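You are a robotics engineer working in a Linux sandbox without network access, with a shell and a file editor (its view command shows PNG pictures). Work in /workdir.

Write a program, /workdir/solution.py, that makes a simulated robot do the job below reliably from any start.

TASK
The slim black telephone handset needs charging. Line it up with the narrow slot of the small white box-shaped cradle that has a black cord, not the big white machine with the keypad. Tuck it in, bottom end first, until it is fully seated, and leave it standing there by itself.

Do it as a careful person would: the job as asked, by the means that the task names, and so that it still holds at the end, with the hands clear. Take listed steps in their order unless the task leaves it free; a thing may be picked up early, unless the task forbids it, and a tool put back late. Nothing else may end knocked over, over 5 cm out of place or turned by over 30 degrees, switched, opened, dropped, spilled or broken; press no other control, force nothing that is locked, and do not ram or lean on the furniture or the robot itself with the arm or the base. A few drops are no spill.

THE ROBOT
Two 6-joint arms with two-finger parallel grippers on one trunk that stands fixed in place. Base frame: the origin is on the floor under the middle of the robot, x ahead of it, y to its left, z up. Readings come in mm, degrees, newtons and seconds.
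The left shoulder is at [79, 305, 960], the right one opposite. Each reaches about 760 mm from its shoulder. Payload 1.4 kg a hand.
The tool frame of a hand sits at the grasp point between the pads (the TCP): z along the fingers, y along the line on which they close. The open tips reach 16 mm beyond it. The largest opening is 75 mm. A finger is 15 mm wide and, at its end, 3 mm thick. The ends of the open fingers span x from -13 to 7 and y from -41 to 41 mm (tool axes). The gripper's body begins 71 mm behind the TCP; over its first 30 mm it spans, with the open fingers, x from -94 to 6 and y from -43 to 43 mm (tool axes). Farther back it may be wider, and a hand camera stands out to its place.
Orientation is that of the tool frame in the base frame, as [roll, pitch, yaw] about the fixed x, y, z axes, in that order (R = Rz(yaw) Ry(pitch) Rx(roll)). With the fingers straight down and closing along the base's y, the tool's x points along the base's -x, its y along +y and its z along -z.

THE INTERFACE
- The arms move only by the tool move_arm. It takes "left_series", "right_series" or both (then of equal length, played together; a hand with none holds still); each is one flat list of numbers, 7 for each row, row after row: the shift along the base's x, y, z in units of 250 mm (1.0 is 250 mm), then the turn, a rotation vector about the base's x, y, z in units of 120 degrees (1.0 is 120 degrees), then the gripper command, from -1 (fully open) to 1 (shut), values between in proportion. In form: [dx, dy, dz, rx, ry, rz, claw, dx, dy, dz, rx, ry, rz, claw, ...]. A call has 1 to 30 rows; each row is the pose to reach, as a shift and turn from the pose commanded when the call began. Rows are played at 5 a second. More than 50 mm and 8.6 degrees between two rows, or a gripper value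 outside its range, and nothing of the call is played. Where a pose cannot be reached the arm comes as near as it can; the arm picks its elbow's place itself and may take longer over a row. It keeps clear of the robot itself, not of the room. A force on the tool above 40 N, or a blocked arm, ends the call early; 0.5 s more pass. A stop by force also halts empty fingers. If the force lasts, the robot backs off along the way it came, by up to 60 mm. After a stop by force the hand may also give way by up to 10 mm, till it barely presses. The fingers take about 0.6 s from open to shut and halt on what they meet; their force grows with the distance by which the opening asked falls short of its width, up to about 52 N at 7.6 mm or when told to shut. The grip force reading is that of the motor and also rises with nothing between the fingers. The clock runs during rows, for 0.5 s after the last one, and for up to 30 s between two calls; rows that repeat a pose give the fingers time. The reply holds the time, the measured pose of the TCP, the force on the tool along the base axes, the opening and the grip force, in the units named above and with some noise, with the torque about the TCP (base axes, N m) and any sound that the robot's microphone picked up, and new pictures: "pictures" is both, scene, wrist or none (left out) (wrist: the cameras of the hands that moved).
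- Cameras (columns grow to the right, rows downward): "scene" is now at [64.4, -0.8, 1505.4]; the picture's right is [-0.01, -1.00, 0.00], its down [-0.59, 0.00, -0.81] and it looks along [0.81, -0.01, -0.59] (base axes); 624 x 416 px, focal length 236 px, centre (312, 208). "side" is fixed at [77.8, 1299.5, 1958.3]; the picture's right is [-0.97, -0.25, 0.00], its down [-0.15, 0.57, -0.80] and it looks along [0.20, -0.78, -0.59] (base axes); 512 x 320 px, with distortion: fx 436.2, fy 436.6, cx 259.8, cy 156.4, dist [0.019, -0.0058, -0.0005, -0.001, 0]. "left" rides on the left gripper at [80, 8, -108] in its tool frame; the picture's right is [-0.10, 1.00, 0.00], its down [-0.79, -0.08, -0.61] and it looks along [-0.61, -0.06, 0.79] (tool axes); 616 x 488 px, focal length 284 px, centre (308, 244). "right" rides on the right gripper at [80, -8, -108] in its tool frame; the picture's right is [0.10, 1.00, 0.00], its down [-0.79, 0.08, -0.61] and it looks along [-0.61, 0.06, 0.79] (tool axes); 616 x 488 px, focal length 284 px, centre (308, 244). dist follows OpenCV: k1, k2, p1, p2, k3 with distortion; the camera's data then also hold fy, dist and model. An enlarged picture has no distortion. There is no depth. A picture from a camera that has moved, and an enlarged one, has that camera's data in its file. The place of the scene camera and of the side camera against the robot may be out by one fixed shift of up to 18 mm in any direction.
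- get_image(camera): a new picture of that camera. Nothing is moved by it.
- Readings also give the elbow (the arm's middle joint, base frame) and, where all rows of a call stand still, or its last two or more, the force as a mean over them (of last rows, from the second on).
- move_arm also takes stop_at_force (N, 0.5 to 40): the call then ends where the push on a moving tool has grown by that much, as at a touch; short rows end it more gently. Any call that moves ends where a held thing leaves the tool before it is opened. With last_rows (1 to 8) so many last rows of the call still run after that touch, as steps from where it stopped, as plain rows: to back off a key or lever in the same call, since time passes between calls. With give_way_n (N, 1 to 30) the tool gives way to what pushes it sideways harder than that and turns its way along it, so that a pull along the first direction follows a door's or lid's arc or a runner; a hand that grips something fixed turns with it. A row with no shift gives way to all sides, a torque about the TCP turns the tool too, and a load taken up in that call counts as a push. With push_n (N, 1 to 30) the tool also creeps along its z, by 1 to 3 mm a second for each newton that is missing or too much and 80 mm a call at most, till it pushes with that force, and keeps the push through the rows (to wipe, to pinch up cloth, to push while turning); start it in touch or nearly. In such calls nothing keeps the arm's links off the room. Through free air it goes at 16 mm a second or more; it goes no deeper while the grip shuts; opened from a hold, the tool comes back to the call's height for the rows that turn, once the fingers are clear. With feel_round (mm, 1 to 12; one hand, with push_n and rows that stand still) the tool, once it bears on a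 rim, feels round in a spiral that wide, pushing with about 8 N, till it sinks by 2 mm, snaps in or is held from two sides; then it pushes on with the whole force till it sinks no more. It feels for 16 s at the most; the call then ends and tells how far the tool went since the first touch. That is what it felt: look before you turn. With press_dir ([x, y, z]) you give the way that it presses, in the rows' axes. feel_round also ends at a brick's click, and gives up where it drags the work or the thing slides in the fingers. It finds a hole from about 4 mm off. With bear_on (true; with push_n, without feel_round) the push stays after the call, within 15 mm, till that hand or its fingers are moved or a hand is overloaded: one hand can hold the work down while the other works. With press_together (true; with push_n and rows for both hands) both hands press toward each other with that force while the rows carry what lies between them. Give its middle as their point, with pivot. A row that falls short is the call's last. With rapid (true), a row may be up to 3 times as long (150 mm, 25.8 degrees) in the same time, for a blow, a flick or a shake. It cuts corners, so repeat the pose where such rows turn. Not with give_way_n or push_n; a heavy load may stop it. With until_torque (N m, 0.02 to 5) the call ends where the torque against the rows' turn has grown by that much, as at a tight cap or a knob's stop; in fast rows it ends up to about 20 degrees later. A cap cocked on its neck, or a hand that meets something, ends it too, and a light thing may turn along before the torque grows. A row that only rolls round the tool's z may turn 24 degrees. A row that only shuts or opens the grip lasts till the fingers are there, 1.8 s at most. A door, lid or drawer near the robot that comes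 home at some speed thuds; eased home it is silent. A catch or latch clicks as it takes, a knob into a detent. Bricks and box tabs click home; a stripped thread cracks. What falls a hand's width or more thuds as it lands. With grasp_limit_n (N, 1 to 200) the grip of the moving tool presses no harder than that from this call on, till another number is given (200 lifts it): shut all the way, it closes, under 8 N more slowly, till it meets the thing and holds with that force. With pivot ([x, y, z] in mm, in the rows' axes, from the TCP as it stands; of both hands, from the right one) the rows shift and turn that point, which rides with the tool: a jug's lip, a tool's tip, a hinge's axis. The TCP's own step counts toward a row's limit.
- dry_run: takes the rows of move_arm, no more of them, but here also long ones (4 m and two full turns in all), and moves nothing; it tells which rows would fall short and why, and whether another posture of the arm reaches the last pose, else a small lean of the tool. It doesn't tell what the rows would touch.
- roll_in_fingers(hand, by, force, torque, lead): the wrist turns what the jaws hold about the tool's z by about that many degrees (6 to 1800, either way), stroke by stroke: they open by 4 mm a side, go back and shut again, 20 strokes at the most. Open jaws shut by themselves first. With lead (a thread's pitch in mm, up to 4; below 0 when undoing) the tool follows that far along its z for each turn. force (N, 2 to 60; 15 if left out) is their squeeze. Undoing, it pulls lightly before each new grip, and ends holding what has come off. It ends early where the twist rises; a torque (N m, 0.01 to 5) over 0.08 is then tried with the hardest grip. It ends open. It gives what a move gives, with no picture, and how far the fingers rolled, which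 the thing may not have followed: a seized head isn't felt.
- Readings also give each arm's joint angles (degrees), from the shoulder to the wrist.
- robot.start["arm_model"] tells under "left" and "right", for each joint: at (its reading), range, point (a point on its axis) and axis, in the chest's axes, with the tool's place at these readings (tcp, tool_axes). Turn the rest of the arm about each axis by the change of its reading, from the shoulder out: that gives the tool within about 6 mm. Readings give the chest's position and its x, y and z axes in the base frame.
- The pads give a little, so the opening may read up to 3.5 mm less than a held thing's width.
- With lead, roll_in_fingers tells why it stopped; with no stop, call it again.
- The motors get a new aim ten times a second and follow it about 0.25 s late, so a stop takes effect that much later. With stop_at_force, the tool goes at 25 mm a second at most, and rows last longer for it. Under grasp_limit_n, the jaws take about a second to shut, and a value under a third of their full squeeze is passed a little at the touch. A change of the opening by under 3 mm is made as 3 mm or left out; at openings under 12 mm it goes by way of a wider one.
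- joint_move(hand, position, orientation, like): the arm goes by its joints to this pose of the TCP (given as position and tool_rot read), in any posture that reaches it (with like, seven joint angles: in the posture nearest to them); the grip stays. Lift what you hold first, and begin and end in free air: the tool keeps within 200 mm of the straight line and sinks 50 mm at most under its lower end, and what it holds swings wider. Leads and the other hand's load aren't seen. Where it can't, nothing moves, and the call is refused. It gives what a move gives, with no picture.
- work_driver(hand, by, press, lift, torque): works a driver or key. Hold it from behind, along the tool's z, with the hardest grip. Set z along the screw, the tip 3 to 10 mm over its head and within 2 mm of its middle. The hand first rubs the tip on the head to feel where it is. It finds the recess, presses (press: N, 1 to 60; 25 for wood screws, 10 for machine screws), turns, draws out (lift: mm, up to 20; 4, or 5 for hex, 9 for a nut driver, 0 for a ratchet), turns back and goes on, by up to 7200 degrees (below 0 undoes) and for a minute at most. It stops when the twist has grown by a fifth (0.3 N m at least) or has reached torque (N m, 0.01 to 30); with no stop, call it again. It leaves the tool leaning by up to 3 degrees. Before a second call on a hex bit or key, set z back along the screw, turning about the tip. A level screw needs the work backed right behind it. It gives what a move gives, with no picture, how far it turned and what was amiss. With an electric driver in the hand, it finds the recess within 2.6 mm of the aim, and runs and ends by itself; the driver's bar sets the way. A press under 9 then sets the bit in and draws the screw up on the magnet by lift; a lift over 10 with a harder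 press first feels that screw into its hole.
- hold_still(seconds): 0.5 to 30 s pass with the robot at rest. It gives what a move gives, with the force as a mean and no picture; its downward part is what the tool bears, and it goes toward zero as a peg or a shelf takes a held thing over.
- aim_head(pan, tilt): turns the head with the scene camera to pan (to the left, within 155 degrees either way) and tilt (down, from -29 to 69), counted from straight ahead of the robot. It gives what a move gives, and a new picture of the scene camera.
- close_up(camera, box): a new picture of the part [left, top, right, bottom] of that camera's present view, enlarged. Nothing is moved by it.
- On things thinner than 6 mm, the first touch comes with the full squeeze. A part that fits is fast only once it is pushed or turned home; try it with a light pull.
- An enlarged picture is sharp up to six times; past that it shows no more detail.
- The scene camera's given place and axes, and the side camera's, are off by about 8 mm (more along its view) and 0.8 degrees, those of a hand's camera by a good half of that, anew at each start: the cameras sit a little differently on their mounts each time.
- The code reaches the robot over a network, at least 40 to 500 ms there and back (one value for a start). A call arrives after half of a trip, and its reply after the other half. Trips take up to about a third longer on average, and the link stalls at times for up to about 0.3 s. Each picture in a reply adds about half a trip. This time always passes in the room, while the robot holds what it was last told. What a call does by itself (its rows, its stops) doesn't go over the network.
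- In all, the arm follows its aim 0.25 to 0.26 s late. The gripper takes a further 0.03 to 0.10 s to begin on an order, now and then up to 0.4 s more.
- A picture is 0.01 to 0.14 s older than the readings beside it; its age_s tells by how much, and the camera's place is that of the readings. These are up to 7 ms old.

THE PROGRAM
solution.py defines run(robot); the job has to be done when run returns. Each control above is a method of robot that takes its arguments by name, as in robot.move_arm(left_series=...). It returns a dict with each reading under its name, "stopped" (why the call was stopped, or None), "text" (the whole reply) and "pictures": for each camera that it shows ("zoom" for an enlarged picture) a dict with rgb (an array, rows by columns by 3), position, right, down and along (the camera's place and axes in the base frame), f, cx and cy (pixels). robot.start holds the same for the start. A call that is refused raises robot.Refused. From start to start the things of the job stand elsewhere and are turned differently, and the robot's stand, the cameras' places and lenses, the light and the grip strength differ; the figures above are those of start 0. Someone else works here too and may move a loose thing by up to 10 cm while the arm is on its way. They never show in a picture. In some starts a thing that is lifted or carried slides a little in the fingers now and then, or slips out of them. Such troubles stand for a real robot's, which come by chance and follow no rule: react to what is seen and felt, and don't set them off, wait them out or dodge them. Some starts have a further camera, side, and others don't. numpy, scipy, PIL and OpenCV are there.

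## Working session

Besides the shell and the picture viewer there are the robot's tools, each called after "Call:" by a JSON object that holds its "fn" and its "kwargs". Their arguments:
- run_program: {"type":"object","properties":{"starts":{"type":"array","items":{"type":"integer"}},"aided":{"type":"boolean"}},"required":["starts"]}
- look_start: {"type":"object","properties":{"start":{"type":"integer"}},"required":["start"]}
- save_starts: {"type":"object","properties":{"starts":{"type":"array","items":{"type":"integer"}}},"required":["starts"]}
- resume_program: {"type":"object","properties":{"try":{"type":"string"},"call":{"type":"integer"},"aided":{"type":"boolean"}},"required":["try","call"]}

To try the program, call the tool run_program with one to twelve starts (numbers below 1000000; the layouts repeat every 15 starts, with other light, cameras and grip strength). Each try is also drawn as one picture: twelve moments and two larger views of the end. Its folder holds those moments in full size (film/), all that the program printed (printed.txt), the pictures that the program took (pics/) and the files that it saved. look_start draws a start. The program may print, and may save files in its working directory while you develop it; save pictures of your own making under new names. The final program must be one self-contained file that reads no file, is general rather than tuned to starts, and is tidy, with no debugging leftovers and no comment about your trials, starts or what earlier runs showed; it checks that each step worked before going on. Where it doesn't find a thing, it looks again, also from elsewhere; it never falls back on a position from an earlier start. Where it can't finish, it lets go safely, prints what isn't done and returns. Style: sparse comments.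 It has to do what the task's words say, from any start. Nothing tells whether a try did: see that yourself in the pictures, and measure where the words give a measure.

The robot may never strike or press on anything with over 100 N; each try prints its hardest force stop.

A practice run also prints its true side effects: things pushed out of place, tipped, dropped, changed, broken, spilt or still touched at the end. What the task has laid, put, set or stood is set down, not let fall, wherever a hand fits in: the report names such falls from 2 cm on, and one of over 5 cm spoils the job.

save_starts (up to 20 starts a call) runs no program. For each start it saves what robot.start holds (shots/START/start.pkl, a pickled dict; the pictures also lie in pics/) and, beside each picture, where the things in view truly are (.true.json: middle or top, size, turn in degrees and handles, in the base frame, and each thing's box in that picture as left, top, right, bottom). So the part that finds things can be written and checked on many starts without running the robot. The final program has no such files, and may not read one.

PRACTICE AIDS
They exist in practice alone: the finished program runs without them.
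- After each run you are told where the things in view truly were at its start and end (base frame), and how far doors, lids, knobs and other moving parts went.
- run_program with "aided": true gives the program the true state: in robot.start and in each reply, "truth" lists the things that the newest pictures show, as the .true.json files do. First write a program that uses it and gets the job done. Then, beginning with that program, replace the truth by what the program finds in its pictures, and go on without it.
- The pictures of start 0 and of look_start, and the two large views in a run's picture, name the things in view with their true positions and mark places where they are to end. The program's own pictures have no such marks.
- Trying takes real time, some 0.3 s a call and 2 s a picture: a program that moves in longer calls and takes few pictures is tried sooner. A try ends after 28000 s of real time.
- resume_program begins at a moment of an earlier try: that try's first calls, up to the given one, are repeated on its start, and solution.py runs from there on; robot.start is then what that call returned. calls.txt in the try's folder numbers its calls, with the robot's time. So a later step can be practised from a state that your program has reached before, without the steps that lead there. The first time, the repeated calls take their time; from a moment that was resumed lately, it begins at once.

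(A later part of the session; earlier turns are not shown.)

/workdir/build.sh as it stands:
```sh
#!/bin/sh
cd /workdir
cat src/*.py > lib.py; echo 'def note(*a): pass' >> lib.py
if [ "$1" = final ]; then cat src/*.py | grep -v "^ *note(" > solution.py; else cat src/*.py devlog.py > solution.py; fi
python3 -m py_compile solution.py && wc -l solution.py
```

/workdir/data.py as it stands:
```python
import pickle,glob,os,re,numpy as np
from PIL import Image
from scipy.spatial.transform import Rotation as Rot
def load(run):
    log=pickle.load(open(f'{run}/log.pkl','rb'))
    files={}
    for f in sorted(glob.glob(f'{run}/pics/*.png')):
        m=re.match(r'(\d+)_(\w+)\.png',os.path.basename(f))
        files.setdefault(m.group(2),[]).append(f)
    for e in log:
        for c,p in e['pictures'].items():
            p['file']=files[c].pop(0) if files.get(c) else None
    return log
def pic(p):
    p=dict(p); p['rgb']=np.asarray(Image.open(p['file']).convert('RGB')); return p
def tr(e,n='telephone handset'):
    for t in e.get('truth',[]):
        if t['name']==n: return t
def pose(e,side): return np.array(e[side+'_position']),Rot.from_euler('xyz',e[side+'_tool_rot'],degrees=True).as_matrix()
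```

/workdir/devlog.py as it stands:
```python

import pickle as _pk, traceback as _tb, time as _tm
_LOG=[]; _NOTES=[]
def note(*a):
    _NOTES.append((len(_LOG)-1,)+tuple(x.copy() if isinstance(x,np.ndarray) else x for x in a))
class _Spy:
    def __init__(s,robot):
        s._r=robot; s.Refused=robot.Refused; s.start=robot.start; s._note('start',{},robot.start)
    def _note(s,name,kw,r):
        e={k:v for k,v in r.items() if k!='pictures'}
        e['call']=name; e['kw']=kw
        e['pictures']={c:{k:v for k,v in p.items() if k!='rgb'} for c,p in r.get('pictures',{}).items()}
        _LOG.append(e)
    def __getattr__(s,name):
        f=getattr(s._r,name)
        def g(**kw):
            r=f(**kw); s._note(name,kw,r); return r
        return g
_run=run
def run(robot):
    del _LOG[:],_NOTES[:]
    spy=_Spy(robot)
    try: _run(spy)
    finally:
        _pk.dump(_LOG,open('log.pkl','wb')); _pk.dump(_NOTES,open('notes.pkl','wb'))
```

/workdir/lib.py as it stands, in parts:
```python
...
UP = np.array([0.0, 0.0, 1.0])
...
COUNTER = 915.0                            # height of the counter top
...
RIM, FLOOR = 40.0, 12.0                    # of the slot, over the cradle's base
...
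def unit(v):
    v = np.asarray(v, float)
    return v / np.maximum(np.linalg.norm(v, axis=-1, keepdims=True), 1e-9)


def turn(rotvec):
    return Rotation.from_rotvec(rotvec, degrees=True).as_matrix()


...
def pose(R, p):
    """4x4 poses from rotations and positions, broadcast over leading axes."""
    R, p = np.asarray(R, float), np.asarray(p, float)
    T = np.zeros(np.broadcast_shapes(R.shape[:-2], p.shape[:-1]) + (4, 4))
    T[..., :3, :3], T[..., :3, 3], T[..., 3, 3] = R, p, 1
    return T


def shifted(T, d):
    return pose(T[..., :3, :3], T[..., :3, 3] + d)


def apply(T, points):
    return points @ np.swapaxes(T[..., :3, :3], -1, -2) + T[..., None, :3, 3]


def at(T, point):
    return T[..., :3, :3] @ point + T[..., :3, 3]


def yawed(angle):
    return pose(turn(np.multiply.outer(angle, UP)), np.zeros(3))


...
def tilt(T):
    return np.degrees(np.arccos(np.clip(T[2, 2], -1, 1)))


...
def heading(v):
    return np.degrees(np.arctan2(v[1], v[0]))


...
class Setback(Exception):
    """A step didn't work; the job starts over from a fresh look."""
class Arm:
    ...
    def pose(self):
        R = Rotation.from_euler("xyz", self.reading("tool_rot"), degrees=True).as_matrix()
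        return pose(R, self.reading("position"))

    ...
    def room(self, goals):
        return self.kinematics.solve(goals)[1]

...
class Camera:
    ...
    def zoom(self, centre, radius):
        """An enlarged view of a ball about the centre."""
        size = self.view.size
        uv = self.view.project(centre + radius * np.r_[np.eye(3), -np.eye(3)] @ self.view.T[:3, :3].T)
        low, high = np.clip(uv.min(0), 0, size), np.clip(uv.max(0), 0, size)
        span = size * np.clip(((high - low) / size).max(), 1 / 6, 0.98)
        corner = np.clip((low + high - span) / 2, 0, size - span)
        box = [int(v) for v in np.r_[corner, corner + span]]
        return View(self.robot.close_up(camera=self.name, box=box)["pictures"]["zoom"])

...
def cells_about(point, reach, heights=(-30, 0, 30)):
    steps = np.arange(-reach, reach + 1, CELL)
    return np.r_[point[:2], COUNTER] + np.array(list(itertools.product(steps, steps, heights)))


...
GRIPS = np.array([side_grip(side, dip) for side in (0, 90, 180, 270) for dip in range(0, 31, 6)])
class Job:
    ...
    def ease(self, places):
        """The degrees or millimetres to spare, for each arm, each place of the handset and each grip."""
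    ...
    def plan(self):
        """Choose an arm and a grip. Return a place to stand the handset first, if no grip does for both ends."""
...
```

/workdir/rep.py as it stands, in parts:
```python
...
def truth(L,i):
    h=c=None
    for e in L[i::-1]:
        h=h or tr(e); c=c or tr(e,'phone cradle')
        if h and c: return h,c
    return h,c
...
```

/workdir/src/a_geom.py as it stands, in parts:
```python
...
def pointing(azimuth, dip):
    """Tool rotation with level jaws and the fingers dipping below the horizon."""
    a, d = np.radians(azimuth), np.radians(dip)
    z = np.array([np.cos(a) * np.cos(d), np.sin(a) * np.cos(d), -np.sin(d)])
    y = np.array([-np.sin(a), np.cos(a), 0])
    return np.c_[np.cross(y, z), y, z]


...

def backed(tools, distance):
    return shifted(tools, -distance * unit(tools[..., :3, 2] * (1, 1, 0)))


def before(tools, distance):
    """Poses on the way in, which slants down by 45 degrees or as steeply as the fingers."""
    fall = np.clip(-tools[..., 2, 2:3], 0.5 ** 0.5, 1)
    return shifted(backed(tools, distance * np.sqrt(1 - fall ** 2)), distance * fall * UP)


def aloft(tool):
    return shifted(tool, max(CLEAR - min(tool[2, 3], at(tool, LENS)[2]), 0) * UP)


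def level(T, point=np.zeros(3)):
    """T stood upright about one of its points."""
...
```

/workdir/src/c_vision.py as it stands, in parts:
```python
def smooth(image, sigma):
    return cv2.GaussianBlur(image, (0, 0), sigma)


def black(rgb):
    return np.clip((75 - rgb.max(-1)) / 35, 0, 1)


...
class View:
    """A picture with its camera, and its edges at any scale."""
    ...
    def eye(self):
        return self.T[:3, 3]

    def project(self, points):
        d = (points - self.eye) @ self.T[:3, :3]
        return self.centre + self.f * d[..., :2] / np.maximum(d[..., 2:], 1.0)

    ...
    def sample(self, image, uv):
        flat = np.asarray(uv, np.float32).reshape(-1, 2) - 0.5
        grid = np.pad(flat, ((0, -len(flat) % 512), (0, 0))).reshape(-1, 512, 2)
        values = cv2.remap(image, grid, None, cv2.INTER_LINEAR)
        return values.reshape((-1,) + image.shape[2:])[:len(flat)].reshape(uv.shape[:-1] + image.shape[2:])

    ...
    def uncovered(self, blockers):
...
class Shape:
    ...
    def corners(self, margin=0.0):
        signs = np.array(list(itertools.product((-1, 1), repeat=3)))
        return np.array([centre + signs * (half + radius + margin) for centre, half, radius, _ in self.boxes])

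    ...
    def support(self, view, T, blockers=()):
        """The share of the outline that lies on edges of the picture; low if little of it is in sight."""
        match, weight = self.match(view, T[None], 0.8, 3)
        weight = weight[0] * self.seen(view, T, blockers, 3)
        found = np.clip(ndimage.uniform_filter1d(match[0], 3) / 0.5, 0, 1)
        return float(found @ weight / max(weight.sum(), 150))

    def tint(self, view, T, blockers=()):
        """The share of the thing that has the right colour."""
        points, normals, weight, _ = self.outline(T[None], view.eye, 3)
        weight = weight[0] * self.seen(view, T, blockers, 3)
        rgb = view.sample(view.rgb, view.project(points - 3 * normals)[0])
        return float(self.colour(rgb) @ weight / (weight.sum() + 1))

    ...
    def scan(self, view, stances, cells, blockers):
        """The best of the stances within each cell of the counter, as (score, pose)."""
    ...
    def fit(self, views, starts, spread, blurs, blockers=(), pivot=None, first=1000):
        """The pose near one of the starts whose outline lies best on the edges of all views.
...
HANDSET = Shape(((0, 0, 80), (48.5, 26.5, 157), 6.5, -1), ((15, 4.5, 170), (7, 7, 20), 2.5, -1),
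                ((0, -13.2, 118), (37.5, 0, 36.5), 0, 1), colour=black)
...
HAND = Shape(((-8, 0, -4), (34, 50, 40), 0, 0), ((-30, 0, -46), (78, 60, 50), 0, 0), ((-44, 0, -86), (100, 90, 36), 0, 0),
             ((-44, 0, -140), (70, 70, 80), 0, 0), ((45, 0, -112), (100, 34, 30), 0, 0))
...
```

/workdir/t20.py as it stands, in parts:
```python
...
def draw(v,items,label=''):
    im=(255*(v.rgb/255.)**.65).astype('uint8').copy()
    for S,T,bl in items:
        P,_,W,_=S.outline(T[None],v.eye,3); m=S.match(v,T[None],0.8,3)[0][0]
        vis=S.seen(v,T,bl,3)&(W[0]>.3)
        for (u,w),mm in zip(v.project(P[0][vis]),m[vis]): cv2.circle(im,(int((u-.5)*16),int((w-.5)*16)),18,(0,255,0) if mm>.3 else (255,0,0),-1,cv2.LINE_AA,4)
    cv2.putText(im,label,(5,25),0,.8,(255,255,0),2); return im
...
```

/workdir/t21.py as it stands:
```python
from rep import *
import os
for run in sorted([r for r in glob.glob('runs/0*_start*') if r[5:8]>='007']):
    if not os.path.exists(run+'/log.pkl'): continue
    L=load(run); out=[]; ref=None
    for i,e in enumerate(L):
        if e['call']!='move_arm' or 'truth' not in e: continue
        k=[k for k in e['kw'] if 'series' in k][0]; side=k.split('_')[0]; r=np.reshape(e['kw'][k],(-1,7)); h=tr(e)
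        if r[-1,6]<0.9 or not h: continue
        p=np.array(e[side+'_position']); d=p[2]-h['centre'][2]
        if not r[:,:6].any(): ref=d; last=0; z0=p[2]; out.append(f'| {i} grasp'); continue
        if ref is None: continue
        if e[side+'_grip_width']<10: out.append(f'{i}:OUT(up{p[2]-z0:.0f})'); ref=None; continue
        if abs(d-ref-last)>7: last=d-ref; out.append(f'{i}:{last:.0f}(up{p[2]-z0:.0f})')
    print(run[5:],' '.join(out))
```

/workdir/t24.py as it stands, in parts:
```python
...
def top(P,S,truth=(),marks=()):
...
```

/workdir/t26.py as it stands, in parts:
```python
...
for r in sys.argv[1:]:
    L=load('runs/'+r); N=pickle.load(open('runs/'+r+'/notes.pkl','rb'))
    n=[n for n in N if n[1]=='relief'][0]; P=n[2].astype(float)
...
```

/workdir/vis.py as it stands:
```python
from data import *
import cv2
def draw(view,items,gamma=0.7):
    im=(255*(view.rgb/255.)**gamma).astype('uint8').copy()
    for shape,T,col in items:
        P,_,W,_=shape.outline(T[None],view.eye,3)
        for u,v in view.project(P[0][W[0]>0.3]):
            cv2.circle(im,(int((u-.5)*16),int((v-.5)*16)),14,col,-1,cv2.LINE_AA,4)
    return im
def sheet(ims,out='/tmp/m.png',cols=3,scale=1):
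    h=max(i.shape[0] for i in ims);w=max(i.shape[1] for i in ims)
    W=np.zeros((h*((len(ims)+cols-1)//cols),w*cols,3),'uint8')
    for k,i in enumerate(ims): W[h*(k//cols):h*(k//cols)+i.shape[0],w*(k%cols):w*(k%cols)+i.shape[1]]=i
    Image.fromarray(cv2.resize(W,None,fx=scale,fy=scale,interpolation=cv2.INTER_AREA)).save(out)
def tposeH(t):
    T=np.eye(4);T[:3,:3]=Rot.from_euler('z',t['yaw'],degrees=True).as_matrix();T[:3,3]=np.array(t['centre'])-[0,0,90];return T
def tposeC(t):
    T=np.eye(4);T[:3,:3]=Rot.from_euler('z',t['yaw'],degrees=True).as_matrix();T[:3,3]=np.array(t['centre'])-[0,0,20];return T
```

View /tmp/m.png

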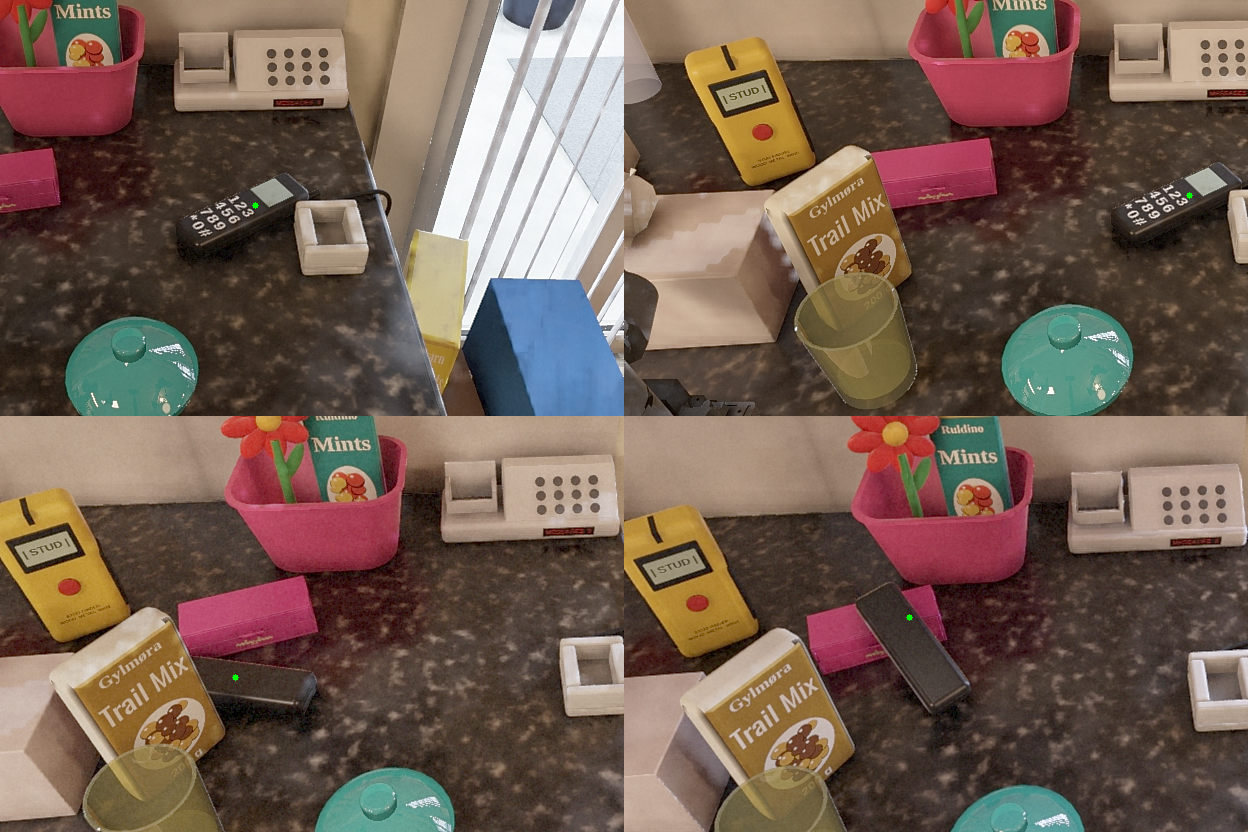

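```bash
cd /workdir && cat > t27.py <<'E'
from rep import *
import time
def stance(side,lean,step,span=360):
    T=pose(turn([lean,0,0]),np.zeros(3))@yawed(side)
    body=apply(T,HANDSET.corners()[0]); T=shifted(T,-np.r_[body.mean(0)[:2],body[:,2].min()+2])
    return yawed(np.arange(0,span,step))@T
FALLEN=np.r_[stance(0,90,7.5,180),stance(90,90,7.5,180),stance(0,70,10),stance(0,25,20)]
END=pose(turn([0,180,0]),(0,0,160))
if __name__=='__main__':
  ims=[]
  for r,ii in (('010_start45',(32,33)),('014_start71',(56,57)),('014_start67',(97,98))):
    L=load('runs/'+r); views=[View(pic(L[k]['pictures']['zoom'])) for k in ii]; h,c=truth(L,ii[0]); print(h['centre'])
    cells=cells_about((600,30),420,[-8]); cells=cells[abs(cells[:,0]-600)<=240]
    t=time.time(); found=sorted([(s,T,v) for v in views for s,T in HANDSET.scan(v,FALLEN,cells,())],key=lambda x:-x[0]); print(time.time()-t)
    for s,T,v in found[:6]:
        T2=HANDSET.fit([v],[T@e@yawed(a) for e in (np.eye(4),END) for a in (0,180)],(8,5,4,5),(2.8,2,1.1),first=600)
        print(' %.1f'%s,at(T,[0,0,80]),round(tilt(T)),'->',at(T2,[0,0,90]),round(tilt(T2)),round(heading(T2[:3,2])),'%.2f %.2f'%(HANDSET.support(v,T2),HANDSET.tint(v,T2)))
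E
python3 t27.py
```

```text
[652.0, -78.0, 929.0]
10.601791620254517
 9.4 [870.   40.  944.3] 70 -> [882.2  37.8 944.3] 110 0 0.92 1.00
 8.8 [870.   40.  944.3] 70 -> [892.2  37.8 948.4] 117 2 0.87 0.99
 8.4 [820.  145.  918.2] 90 -> [829.8 136.9 913. ] 95 -77 0.65 0.73
 8.2 [ 390.  -260.   981.7] 25 -> [ 391.2 -263.5  974.1] 155 -99 0.68 0.65
 8.0 [825.  145.  918.2] 90 -> [826.9 136.3 918. ] 92 -79 0.65 0.73
 7.6 [845.  -40.  918.2] 90 -> [846.3 -50.1 915.9] 86 -95 0.73 0.66
[569.0, 279.0, 929.0]
10.140896320343018
 7.9 [825.   95.  944.3] 70 -> [841.9  94.9 947.5] 119 4 0.82 0.99
 7.7 [705.  145.  929.2] 90 -> [719.2 138.6 919.7] 93 -73 0.67 0.97
 7.6 [770.  -90.  918.2] 90 -> [765.1 -78.9 920.8] 90 91 0.58 1.00
 7.5 [770.   95.  944.3] 70 -> [755.4  95.7 946.3] 107 178 0.55 0.99
 7.4 [840.  470.  944.3] 70 -> [835.2 470.1 945.6] 72 121 0.66 0.81
 7.4 [860.   95.  944.3] 70 -> [871.4  94.2 948.5] 104 0 0.77 1.00
[624.0, 229.0, 961.0]
10.019093751907349
 10.2 [595.  225.  944.3] 70 -> [599.6 222.3 931.3] 107 -141 0.87 0.96
 10.2 [640.  255.  944.3] 70 -> [633.5 251.4 948.4] 68 -150 0.80 1.00
 9.5 [865.   90.  944.3] 70 -> [882.4  86.3 949.9] 121 4 0.93 0.99
 8.9 [865.   90.  944.3] 70 -> [883.7  90.3 948.8] 121 8 0.98 0.92
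 8.2 [810.  420.  944.3] 70 -> [813.7 418.5 946.6] 112 -46 0.61 0.96
 8.0 [755.   90.  944.3] 70 -> [738.6  90.4 938.8] 105 178 0.60 1.00
```

```bash
cd /workdir && cat > t28.py <<'E'
from t27 import *
import copy
def changes(view,earlier):
    a,b=(np.log(smooth(v.rgb,0.7)+10) for v in (view,earlier))
    shift=cv2.phaseCorrelate(b.mean(2),a.mean(2))[0]; print('shift',np.round(shift,2),np.round(np.median(a-b),3))
    b=cv2.warpAffine(b,np.c_[np.eye(2),shift],a.shape[1::-1])
    fa,fb=((t-smooth(t,3)).mean(2) for t in (a,b))
    grain=smooth((fa-fb)**2,1.5)/(smooth(fa**2+fb**2,1.5)+0.002)
    tone=abs(a-b-np.median(a-b)).max(2)
    return np.clip(np.maximum(3*grain-0.5,4*tone-1.5),0,1)
CASES=(('010_start45',(32,33)),('014_start71',(56,57)),('014_start67',(97,98)))
def getviews(r,ii):
    L=load('runs/'+r); first=[i for i,e in enumerate(L) if e['call']=='close_up'][:2]
    return L,[View(pic(L[k]['pictures']['zoom'])) for k in ii],[View(pic(L[k]['pictures']['zoom'])) for k in first]
if __name__=='__main__':
  ims=[]
  for r,ii in CASES:
    L,views,refs=getviews(r,ii)
    for v,e in zip(views,refs): ims.append(np.dstack([255*changes(v,e)]*3).astype('uint8'))
  sheet(ims,cols=3,scale=.75)
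E
python3 t28.py
```

```text
shift [0.5 0. ] -0.143
shift [ 0.5 -0. ] -0.003
shift [0.4 0.1] 0.084
shift [1.2 0.4] 0.053
shift [-0.2  0.1] 0.073
shift [-0.3  0.2] 0.052
```

View /tmp/m.png

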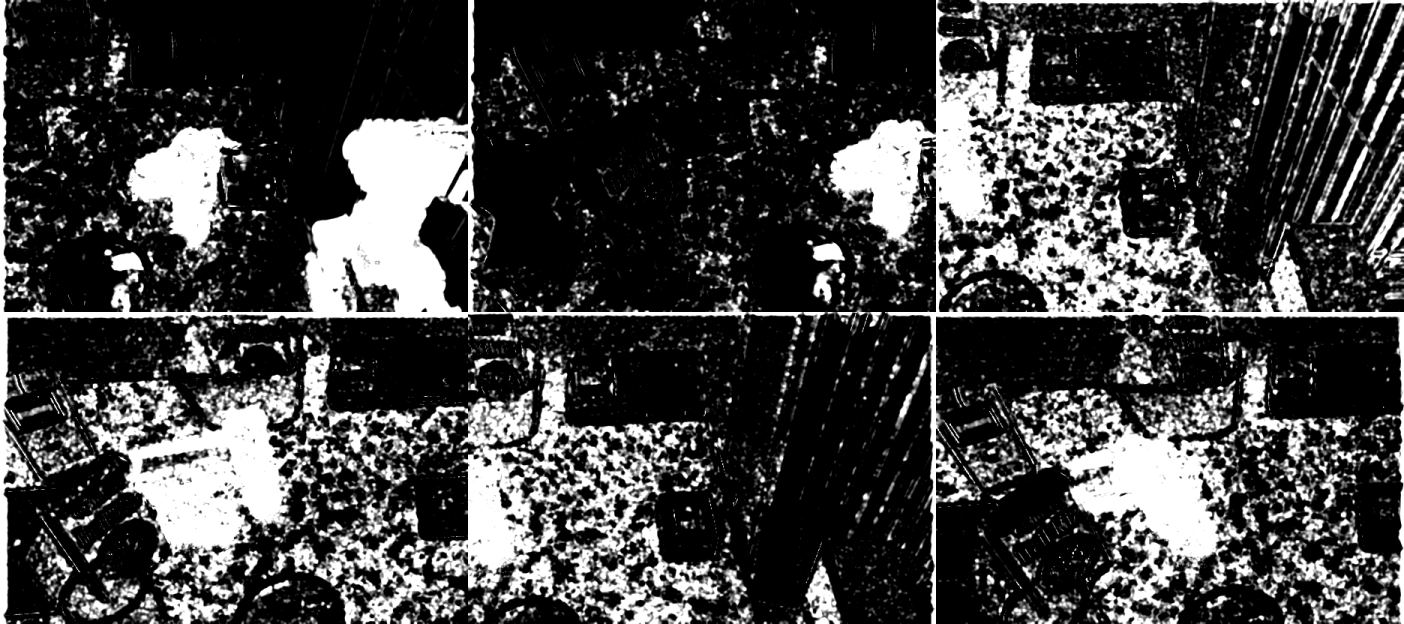

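```bash
cd /workdir && cat > t29.py <<'E'
from t28 import *
def changes(view,earlier):
    a,b=(np.log(smooth(v.rgb,1.5)+10).mean(2) for v in (view,earlier))
    shift=cv2.phaseCorrelate(b,a)[0]
    d=a-cv2.warpAffine(b,np.c_[np.eye(2),shift],a.shape[::-1],borderMode=cv2.BORDER_REPLICATE)
    d-=smooth(np.clip(d,*np.percentile(d,(15,85))),40)
    return np.clip(np.sqrt(smooth(d*d,3))/0.06-1,0,1)
ims=[]
for r,ii in CASES:
    L,views,refs=getviews(r,ii); h,c=truth(L,ii[0]); print(h['centre'],h['yaw']-90)
    cells=cells_about((600,30),420,[-8]); cells=cells[abs(cells[:,0]-600)<=240]; found=[]
    for v,e in zip(views,refs):
        ch=changes(v,e); HANDSET.colour=lambda rgb: black(rgb)*ch
        found+=[(s,T,v) for s,T in HANDSET.scan(v,FALLEN,cells,[(HAND,Arm(type('J',(),dict(state={**L[0],**L[ii[0]-1]})),s).pose,15) for s in('left','right')])]
        v.ch=ch
    HANDSET.colour=black; found.sort(key=lambda x:-x[0]); res=[]
    for s,T,v in found[:5]:
        T2=HANDSET.fit([v],[T@e@yawed(a) for e in (np.eye(4),END) for a in (0,180)],(5,4,3,3),(2,1.1),first=600)
        print(' %.1f'%s,at(T,[0,0,80]),round(tilt(T)),'->',at(T2,[0,0,90]),round(tilt(T2)),round(heading(T2[:3,2])),'%.2f %.2f'%(HANDSET.support(v,T2),HANDSET.tint(v,T2))); res.append((T2,v))
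    v=res[0][1]; ims.append(draw(v,[(HANDSET,T,col) for (T,_),col in zip(res,[(0,255,0),(255,0,0),(0,0,255)])],.6)); ims.append(np.dstack([255*v.ch]*3).astype('uint8'))
sheet(ims[::2]+ims[1::2],cols=3,scale=.75)
E
python3 t29.py
```

```text
[652.0, -78.0, 929.0] -239.0
 8.2 [ 390.  -260.   981.7] 25 -> [ 391.3 -263.4  974.4] 154 -100 0.68 0.65
 7.1 [580.  -55.  944.3] 70 -> [581.2 -43.6 947.2] 71 110 0.66 0.81
 6.8 [610.  -65.  918.2] 90 -> [614.  -74.6 911.2] 92 -88 0.74 0.76
 6.7 [610.  -65.  918.2] 90 -> [608.6 -55.1 914.9] 87 90 0.71 0.90
 6.1 [580.  -45.  944.3] 70 -> [586.3 -32.8 935.4] 112 72 0.59 0.85
[569.0, 279.0, 929.0] 77.0
 7.1 [620.  250.  929.2] 90 -> [628.4 248.3 926.1] 91 -73 0.65 0.70
 7.0 [585.  240.  929.2] 90 -> [587.8 223.4 929.6] 89 -74 0.62 0.94
 6.7 [630.  265.  918.2] 90 -> [635.9 254.3 919.1] 96 -65 0.62 0.70
 6.2 [545.  270.  944.3] 70 -> [538.6 267.3 947. ] 74 -149 0.60 0.83
 6.2 [470.  205.  929.2] 90 -> [476.  197.3 927.1] 90 -76 0.53 0.91
[624.0, 229.0, 961.0] 36.0
 10.2 [595.  225.  944.3] 70 -> [611.7 232.6 940. ] 72 39 0.83 0.96
 10.2 [640.  255.  944.3] 70 -> [632.8 251.3 948.9] 68 -150 0.81 1.00
 7.6 [840.   90.  944.3] 70 -> [836.9  89.  952.2] 76 180 0.79 1.00
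 7.3 [545.  195.  981.7] 25 -> [548.1 199.  989.7] 31 49 0.60 0.89
 7.3 [630.  240.  918.2] 90 -> [623.2 236.1 922.1] 95 -143 0.83 0.98
```

View /tmp/m.png

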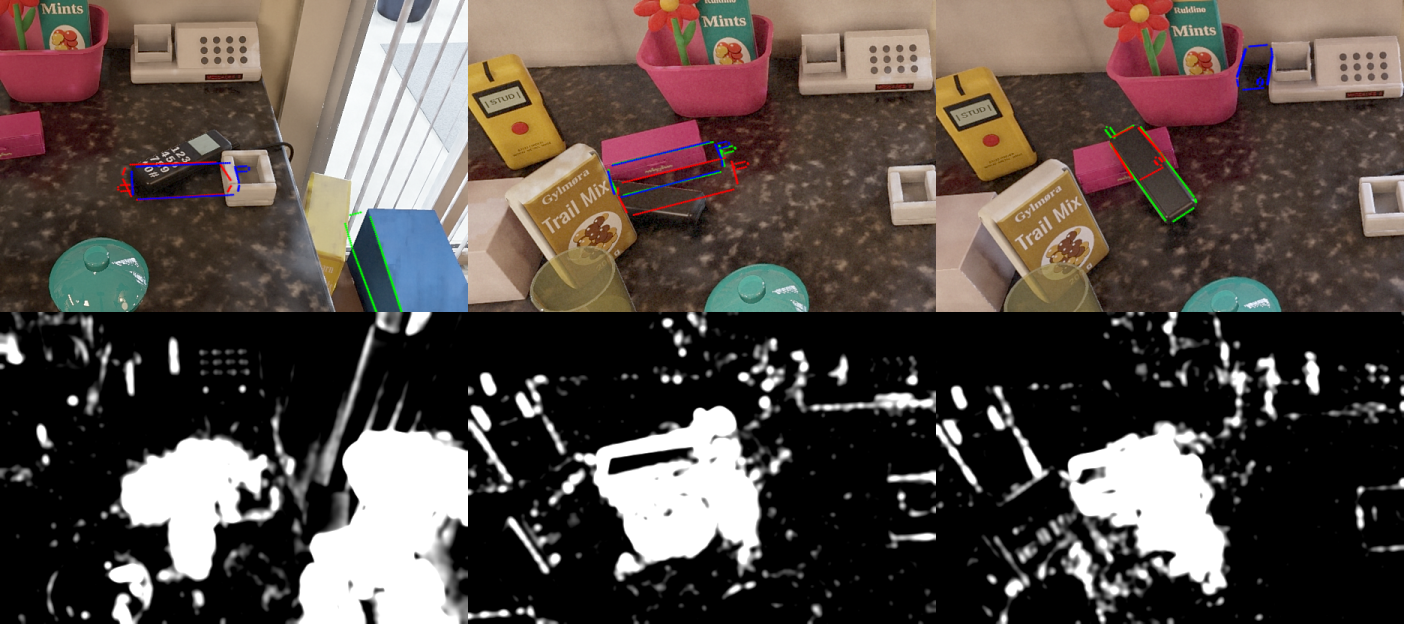

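```bash
cd /workdir && python3 t21.py 2>/dev/null | grep -E "OUT|up" | cut -c1-150; python3 t21.py | wc -l; cat > src/e_space.py <<'E'


def relief(a, b, level, blockers):
    """Points on the counter and on what stands there, from the parallax between two views."""
    along = unit((b.eye - a.eye) * (1, 1, 0))
    v, u = np.mgrid[-380:380:2.0, -580:580:2.0]
    grid = (600, 130, level) + u[..., None] * along + v[..., None] * np.cross(UP, along)
    layers = [view.sample(np.dstack([16 * np.sqrt(smooth(view.rgb, 0.6)), view.uncovered(blockers)]), view.project(grid))
              for view in (a, b)]
    inside = ndimage.minimum_filter(a.inside(a.project(grid)) & b.inside(b.project(grid)), 9)
    seen = inside & (np.minimum(layers[0][..., 3], layers[1][..., 3]) > 0.99)
    first, second = (layer[..., :3].astype(np.uint8) for layer in layers)
    greys = [np.where(seen, image[..., 1], 110) for image in (first, second)]
    flow = cv2.DISOpticalFlow_create(cv2.DISOPTICAL_FLOW_PRESET_MEDIUM).calc(*greys, None)
    rows, columns = 8 * np.argwhere(seen[::8, ::8]).T
    marks = np.c_[columns, rows].astype(np.float32)
    warp = cv2.findHomography(marks + flow[rows, columns], marks, cv2.RANSAC, 0.4)[0]
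    if warp is None:
        raise Setback("the counter can't be made out")
    matcher = cv2.StereoSGBM_create(-16, 32, 5, P1=600, P2=3000, disp12MaxDiff=1, uniquenessRatio=8,
                                    speckleWindowSize=150, speckleRange=1, mode=cv2.STEREO_SGBM_MODE_HH)
    second = cv2.warpPerspective(second, warp, seen.shape[::-1])
    second[~seen] = first[~seen]
    parallax = ndimage.median_filter(matcher.compute(first, second) / 8 * seen, 7)
    points = grid + (parallax / (norm(b.eye - a.eye) + parallax))[..., None] * (a.eye - grid)
    return points[ndimage.minimum_filter(inside, 15)] + (COUNTER - level) * UP


class Space:
    """The free space over the counter, in cubes of 10 mm."""

    def __init__(self, points):
        self.corner = np.array([150, -550, COUNTER - 15])
        count = np.histogramdd((points - self.corner) / 10, [range(81), range(126), range(36)])[0]
        solid = count[..., ::-1].cumsum(2)[..., ::-1] >= 6
        solid[..., :4] = solid[..., 4:5]
        self.distance = 10 * ndimage.distance_transform_edt(~solid)
        bare = ndimage.uniform_filter(1.0 * (count[..., :3].sum(2) > 10), 5) > 0.6
        self.room = np.minimum(10 * ndimage.distance_transform_edt(bare), self.distance[..., 0])

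    def clearance(self, balls):
        """How far the balls (x, y, z, radius) keep from all that stands on the counter."""
        cubes = np.moveaxis((balls[..., :3] - self.corner) / 10 - 0.5, -1, 0)
        return (ndimage.map_coordinates(self.distance, cubes, order=1, mode="nearest") - balls[..., 3]).min(-1)

    def spots(self):
        """Places on the counter with room to stand the handset."""
        cubes = 4 * np.argwhere(self.room[::4, ::4] > 65)
        return np.c_[self.corner[:2] + 10 * cubes + 5, np.full(len(cubes), COUNTER)]
E
./build.sh; cat > t30.py <<'E'
from t24 import *
def rerelief(r):
    L=load('runs/'+r); N=pickle.load(open('runs/'+r+'/notes.pkl','rb'))
    n=[n for n in N if n[1]=='survey'][0]; i=n[0]; lv=[m for m in N if m[1]=='locate' and not m[3] and m[0]<i][-1][4][2,3]
    a,b=[View(pic(L[k]['pictures']['zoom'])) for k in (i-2,i)]
    return L,n,relief(a,b,lv,[(HANDSET,shifted(n[2],(lv-COUNTER)*UP),15)])
if __name__=='__main__':
    ims=[]
    for r in sys.argv[1:]:
        L,n,P=rerelief(r); im=top(P,Space(P),L[0]['truth']); cv2.putText(im,r,(5,20),0,.6,(255,255,255),2); ims.append(im)
    sheet(ims,cols=3,scale=.95)
E
python3 t30.py 015_start104 015_start109 015_start108 015_start106 015_start101 015_start103
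```

```text
008_start33 | 33 grasp 61:8(up26)
008_start35 | 22 grasp 23:43(up78) 24:71(up83) 25:-41(up29) 26:-34(up67) 36:0(up111) 52:51(up113) 53:58(up70)
010_start41 | 19 grasp 54:8(up25)
010_start45 | 18 grasp 19:32(up66) 20:OUT(up97)
010_start52 | 42 grasp 43:9(up55) | 101 grasp 102:OUT(up71)
011_start45 | 17 grasp 18:OUT(up82) | 37 grasp
011_start51 | 21 grasp 70:8(up89) 72:-15(up22) 73:5(up7) | 98 grasp 99:OUT(up69) | 116 grasp 117:10(up69) 118:2(up58) 146:10(up41)
011_start52 | 23 grasp 46:12(up55)
011_start56 | 16 grasp 17:OUT(up70) | 38 grasp 39:40(up72) 89:OUT(up86)
012_start45 | 21 grasp 76:7(up47) | 108 grasp
012_start56 | 18 grasp 19:OUT(up80)
014_start56 | 24 grasp 25:OUT(up77) | 47 grasp 48:OUT(up76) | 72 grasp 169:10(up77) 187:18(up61) | 227 grasp 237:7(up69)
014_start65 | 30 grasp 34:10(up86)
014_start67 | 41 grasp | 78 grasp 79:OUT(up82)
014_start71 | 25 grasp 26:OUT(up80)
015_start103 | 23 grasp 24:30(up70)
015_start107 | 23 grasp 24:OUT(up60) | 47 grasp
49
1000 solution.py
```

View /tmp/m.png

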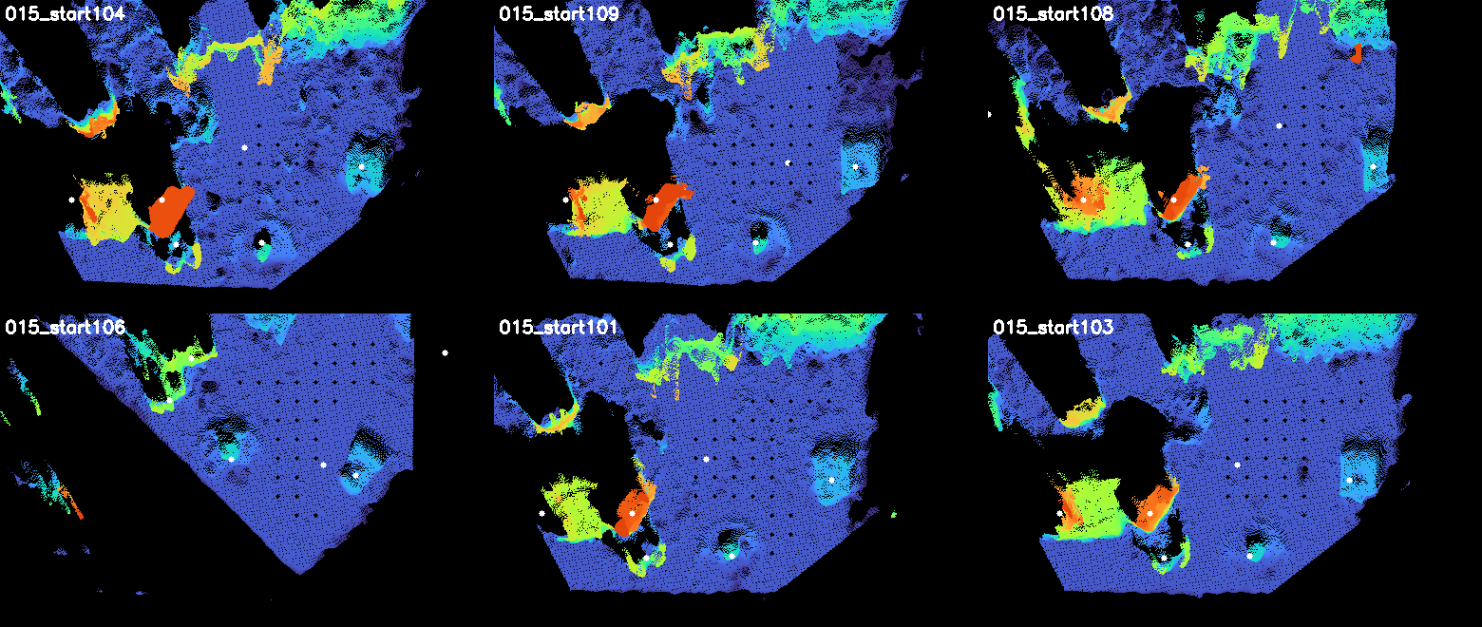

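```bash
cd /workdir && cat > t31.py <<'E'
from t30 import *
import os
lib.note=lambda *a: print('   ',' '.join(fmt(x) for x in a))
for r in sys.argv[1:]:
    L,n,P=rerelief(r)
    class R: start=L[0]
    job=Job(R); job.handset,job.cradle=n[2].copy(),n[3].copy(); job.space=Space(P)
    print(r,int(r.split('start')[1])%15,fmt(job.handset))
    tools=job.handset@GRIPS; pick=job.ease(job.handset[None])[:,0]; put=job.ease(shifted(job.cradle,FLOOR*UP)@yawed(np.array([0,180])))
    for a,arm in enumerate(job.arms.values()):
        room=arm.room(tools)
        for s in range(4):
            k=slice(6*s,6*s+6)
            if room[k].max()>-5: print('  ',arm.side,s*90,'reach',np.round(room[k]).clip(-9).astype(int),'pick',np.round(pick[a,k]).clip(-9).astype(int),'put',np.round(put[a,:,k].max(0)).clip(-9).astype(int))
    t=time.time()
    try: job.plan()
    except Setback as e: print(e)
    print('    %.1fs'%(time.time()-t))
E
python3 t31.py 015_start101 014_start71 015_start108 015_start106 015_start104 015_start109 014_start67 015_start100
```

```text
015_start101 11 <593.3 154.3 915.0 y136 t0.0,0.0>
   left 180 reach [43 43 45 47 49 52] pick [-4 -8 -9 -9 -9 -1] put [25  8 -6 -9  0 -9]
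   left 270 reach [ 5  7 11 16 16 -3] pick [ 2  4  0 -9 -9 -3] put [ 0 -9  0 -7 -9 -9]
   right 270 reach [45 38 31 18 -6 -9] pick [23  4 -8 -4 -6 -9] put [-9 -3 -2 -3 -7 -9]
    plan right False <595.0 95.0 915.0 y135 t0.0,0.0> 270 0 22.96
    5.8s
014_start71 11 <589.9 160.8 915.0 y138 t0.0,0.0>
   left 180 reach [44 46 47 49 51 54] pick [-7 -3 -5 -6 -6 -6] put [25 13 -4 -9 -7 -9]
   left 270 reach [ 3  5  9 15 11 -4] pick [ 0  3 -4 -9 -9 -4] put [ 6 -9 -9 -4 -9 -9]
   right 270 reach [44 37 30 16 -7 -9] pick [21  0 -9 -6 -7 -9] put [-9 -3 -9 -3 -8 -9]
    plan right False <595.0 135.0 915.0 y150 t0.0,0.0> 270 0 21.14
    4.6s
015_start108 3 <634.1 -29.0 915.0 y-105 t0.0,0.0>
   left 90 reach [55 54 48 40 27  0] pick [25 25 22  0 -9 -9] put [-9 -9 -9 -9 -9 -9]
   right 90 reach [30 31 33 29 11 -9] pick [25 20  0 -9 -3 -9] put [-9 -9 -9 -9 -9 -9]
   right 180 reach [20 21 23  5 -9 -9] pick [18 -4 -9 -3 -9 -9] put [25 25 25 25 25 25]
    plan right True <551.5 -227.6 927.0 y179 t0.0,0.0> 180 0 17.63
    0.1s
015_start106 1 <589.9 -79.7 915.0 y-48 t0.0,0.0>
   left 0 reach [53 58 53 45 34 16] pick [25 25 25 14 -9 -5] put [25 22  6 -9 -6 -9]
   right 90 reach [45 56 57 58 60 53] pick [ 9 21 24 25 25 21] put [25 25 25 25 25 25]
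    plan left True <567.9 -147.8 927.0 y-45 t0.0,0.0> 0 6 21.77
    0.2s
015_start104 14 <573.6 79.7 915.0 y32 t0.0,0.0>
   left 0 reach [12 13 16 20 25 16] pick [ 9 10 14  0 -9 -9] put [-4 -9 -4 -8 -9 -9]
   left 270 reach [35 36 38 40 43 46] pick [-9 -7 -7 -9 -9 -9] put [-8 -9  0 -9 -9 -9]
   right 0 reach [51 62 60 53 42 29] pick [25 25 25 25  0 -9] put [25 25 25 25 25 25]
    plan right True <533.1 -165.4 927.0 y-1 t0.0,0.0> 0 18 25.00
    0.2s
015_start109 4 <551.8 -22.9 915.0 y-142 t0.0,0.0>
   left 90 reach [46 58 59 60 58 48] pick [25 25 25 25 25 11] put [-9 -5 -7 -9 -9 -9]
   right 180 reach [44 55 65 71 69 60] pick [25 25 25 25 25 25] put [25 25 25 25 25 25]
    plan right True <546.7 -166.1 927.0 y-180 t0.0,0.0> 180 30 25.00
    0.1s
014_start67 7 <521.1 159.6 915.0 y87 t0.0,0.0>
   left 270 reach [38 43 46 51 58 66] pick [25 25 25 25 25 25] put [16 -6 -9 -4 -9 -9]
   right 0 reach [29 30 28 14 -7 -9] pick [20  0 -9  0 -7 -9] put [25 25 25 25 25 25]
   right 270 reach [22 23 15 -5 -9 -9] pick [ 4 -9 -9 -5 -9 -9] put [-9 -4 -9 -5 -4 -9]
    plan right True <543.0 -106.6 927.0 y1 t0.0,0.0> 0 0 20.08
    0.2s
015_start100 10 <629.8 64.0 915.0 y49 t0.0,0.0>
   left 270 reach [49 59 59 57 48 36] pick [ 2  8  7 11 12 -9] put [-9 -9 -9 -9 -9 -9]
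   right 0 reach [53 47 41 31 13 -9] pick [25 21  6 -9 -7 -9] put [25 25 25 25 25 25]
    plan right True <612.0 -216.8 927.0 y-0 t0.0,0.0> 0 6 21.44
    0.1s
```

```bash
cd /workdir && python3 - <<'E'
def sub(f,a,b):
    s=open(f).read(); assert a in s,(f,a); open(f,'w').write(s.replace(a,b))
s=open('src/a_geom.py').read()
i=s.index('\n\ndef backed'); j=s.index('def aloft')
s=s[:i].rstrip('\n')+'''


def backed(tools, distance):
    return shifted(tools, -distance * unit(np.cross(tools[..., :3, 1], UP)))


def before(tools, distance):
    """Poses on the way in, which slants down by 45 degrees or as steeply as the fingers."""
    fingers = tools[..., :3, 2]
    slant = unit(unit(fingers * (1, 1, 0)) - UP)
    return shifted(tools, -distance * np.where(fingers[..., 2:] < slant[..., 2:], fingers, slant))


'''+s[j:]
open('src/a_geom.py','w').write(s)
E
./build.sh; cat > t32.py <<'E'
from t30 import *
from t27 import stance,END
from data import *
# reach of lying handsets: best room over grips, by position and axis direction
L=load('runs/015_start100')
class R: start=L[0]
job=Job(R)
def g(side,dip,h): return pose(pointing(side,dip),h*UP)
G=np.array([g(270,d,h) for d in (-40,-30,-20,-10,0,10,20) for h in (30,80,130)]); G=np.r_[G,END@G]
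S=stance(0,90,15,180)
print('rows x, cols y; count of 12 axis directions that can be gripped')
for x in range(720,399,-40):
    row=[]
    for y in range(320,-241,-80):
        T=shifted(S,np.array([x,y,COUNTER+7]))[:,None]@G
        best=np.full(T.shape[:2],-99.)
        for arm in job.arms.values():
            r=np.minimum.reduce([arm.room(p) for p in (T,shifted(T,60*UP),backed(T,-10))]); best=np.maximum(best,r)
        row.append('%2d'%(best.max(1)>2).sum())
    print(x,' '.join(row))
print(T[0,:3,2,2], job.arms['left'].kinematics.low, job.arms['left'].kinematics.high)
E
python3 t32.py
```

```text
999 solution.pyTraceback (most recent call last):
  File "/workdir/t32.py", line 9, in <module>
    G=np.array([g(270,d,h) for d in (-40,-30,-20,-10,0,10,20) for h in (30,80,130)]); G=np.r_[G,END@G]
                ~^^^^^^^^^
  File "/workdir/t32.py", line 8, in g
    def g(side,dip,h): return pose(pointing(side,dip),h*UP)
                              ~~~~^^^^^^^^^^^^^^^^^^^^^^^^^
  File "/workdir/data.py", line 19, in pose
    def pose(e,side): return np.array(e[side+'_position']),Rot.from_euler('xyz',e[side+'_tool_rot'],degrees=True).as_matrix()
                                        ~~~~^~~~~~~~~~~~
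numpy._core._exceptions._UFuncNoLoopError: ufunc 'add' did not contain a loop with signature matching types (dtype('float64'), dtype('<U9')) -> None
```

```bash
cd /workdir && sed -i '/^from data import \*/d' t32.py && python3 t32.py
```

```text
rows x, cols y; count of 12 axis directions that can be gripped
720  0  0  0  0  0  0  0  0
680  3  4  2  0  0  0  2  4
640  6  6  5  4  0  4  5  6
600  7  8  7  6  6  6  7  8
560  9  8  9  9  9  9  9  8
520 10 10  9 11 11 11  9 10
480 11 11 11 12 12 12 11 11
440 12 12 12 12 12 12 12 12
400 12 12 12 12 12 12 12 12
[-0.8 -0.8 -0.8] [-145.  -85.   22.  -85.    7. -115.] [170. 115. 170.  85. 173. 115.]
```

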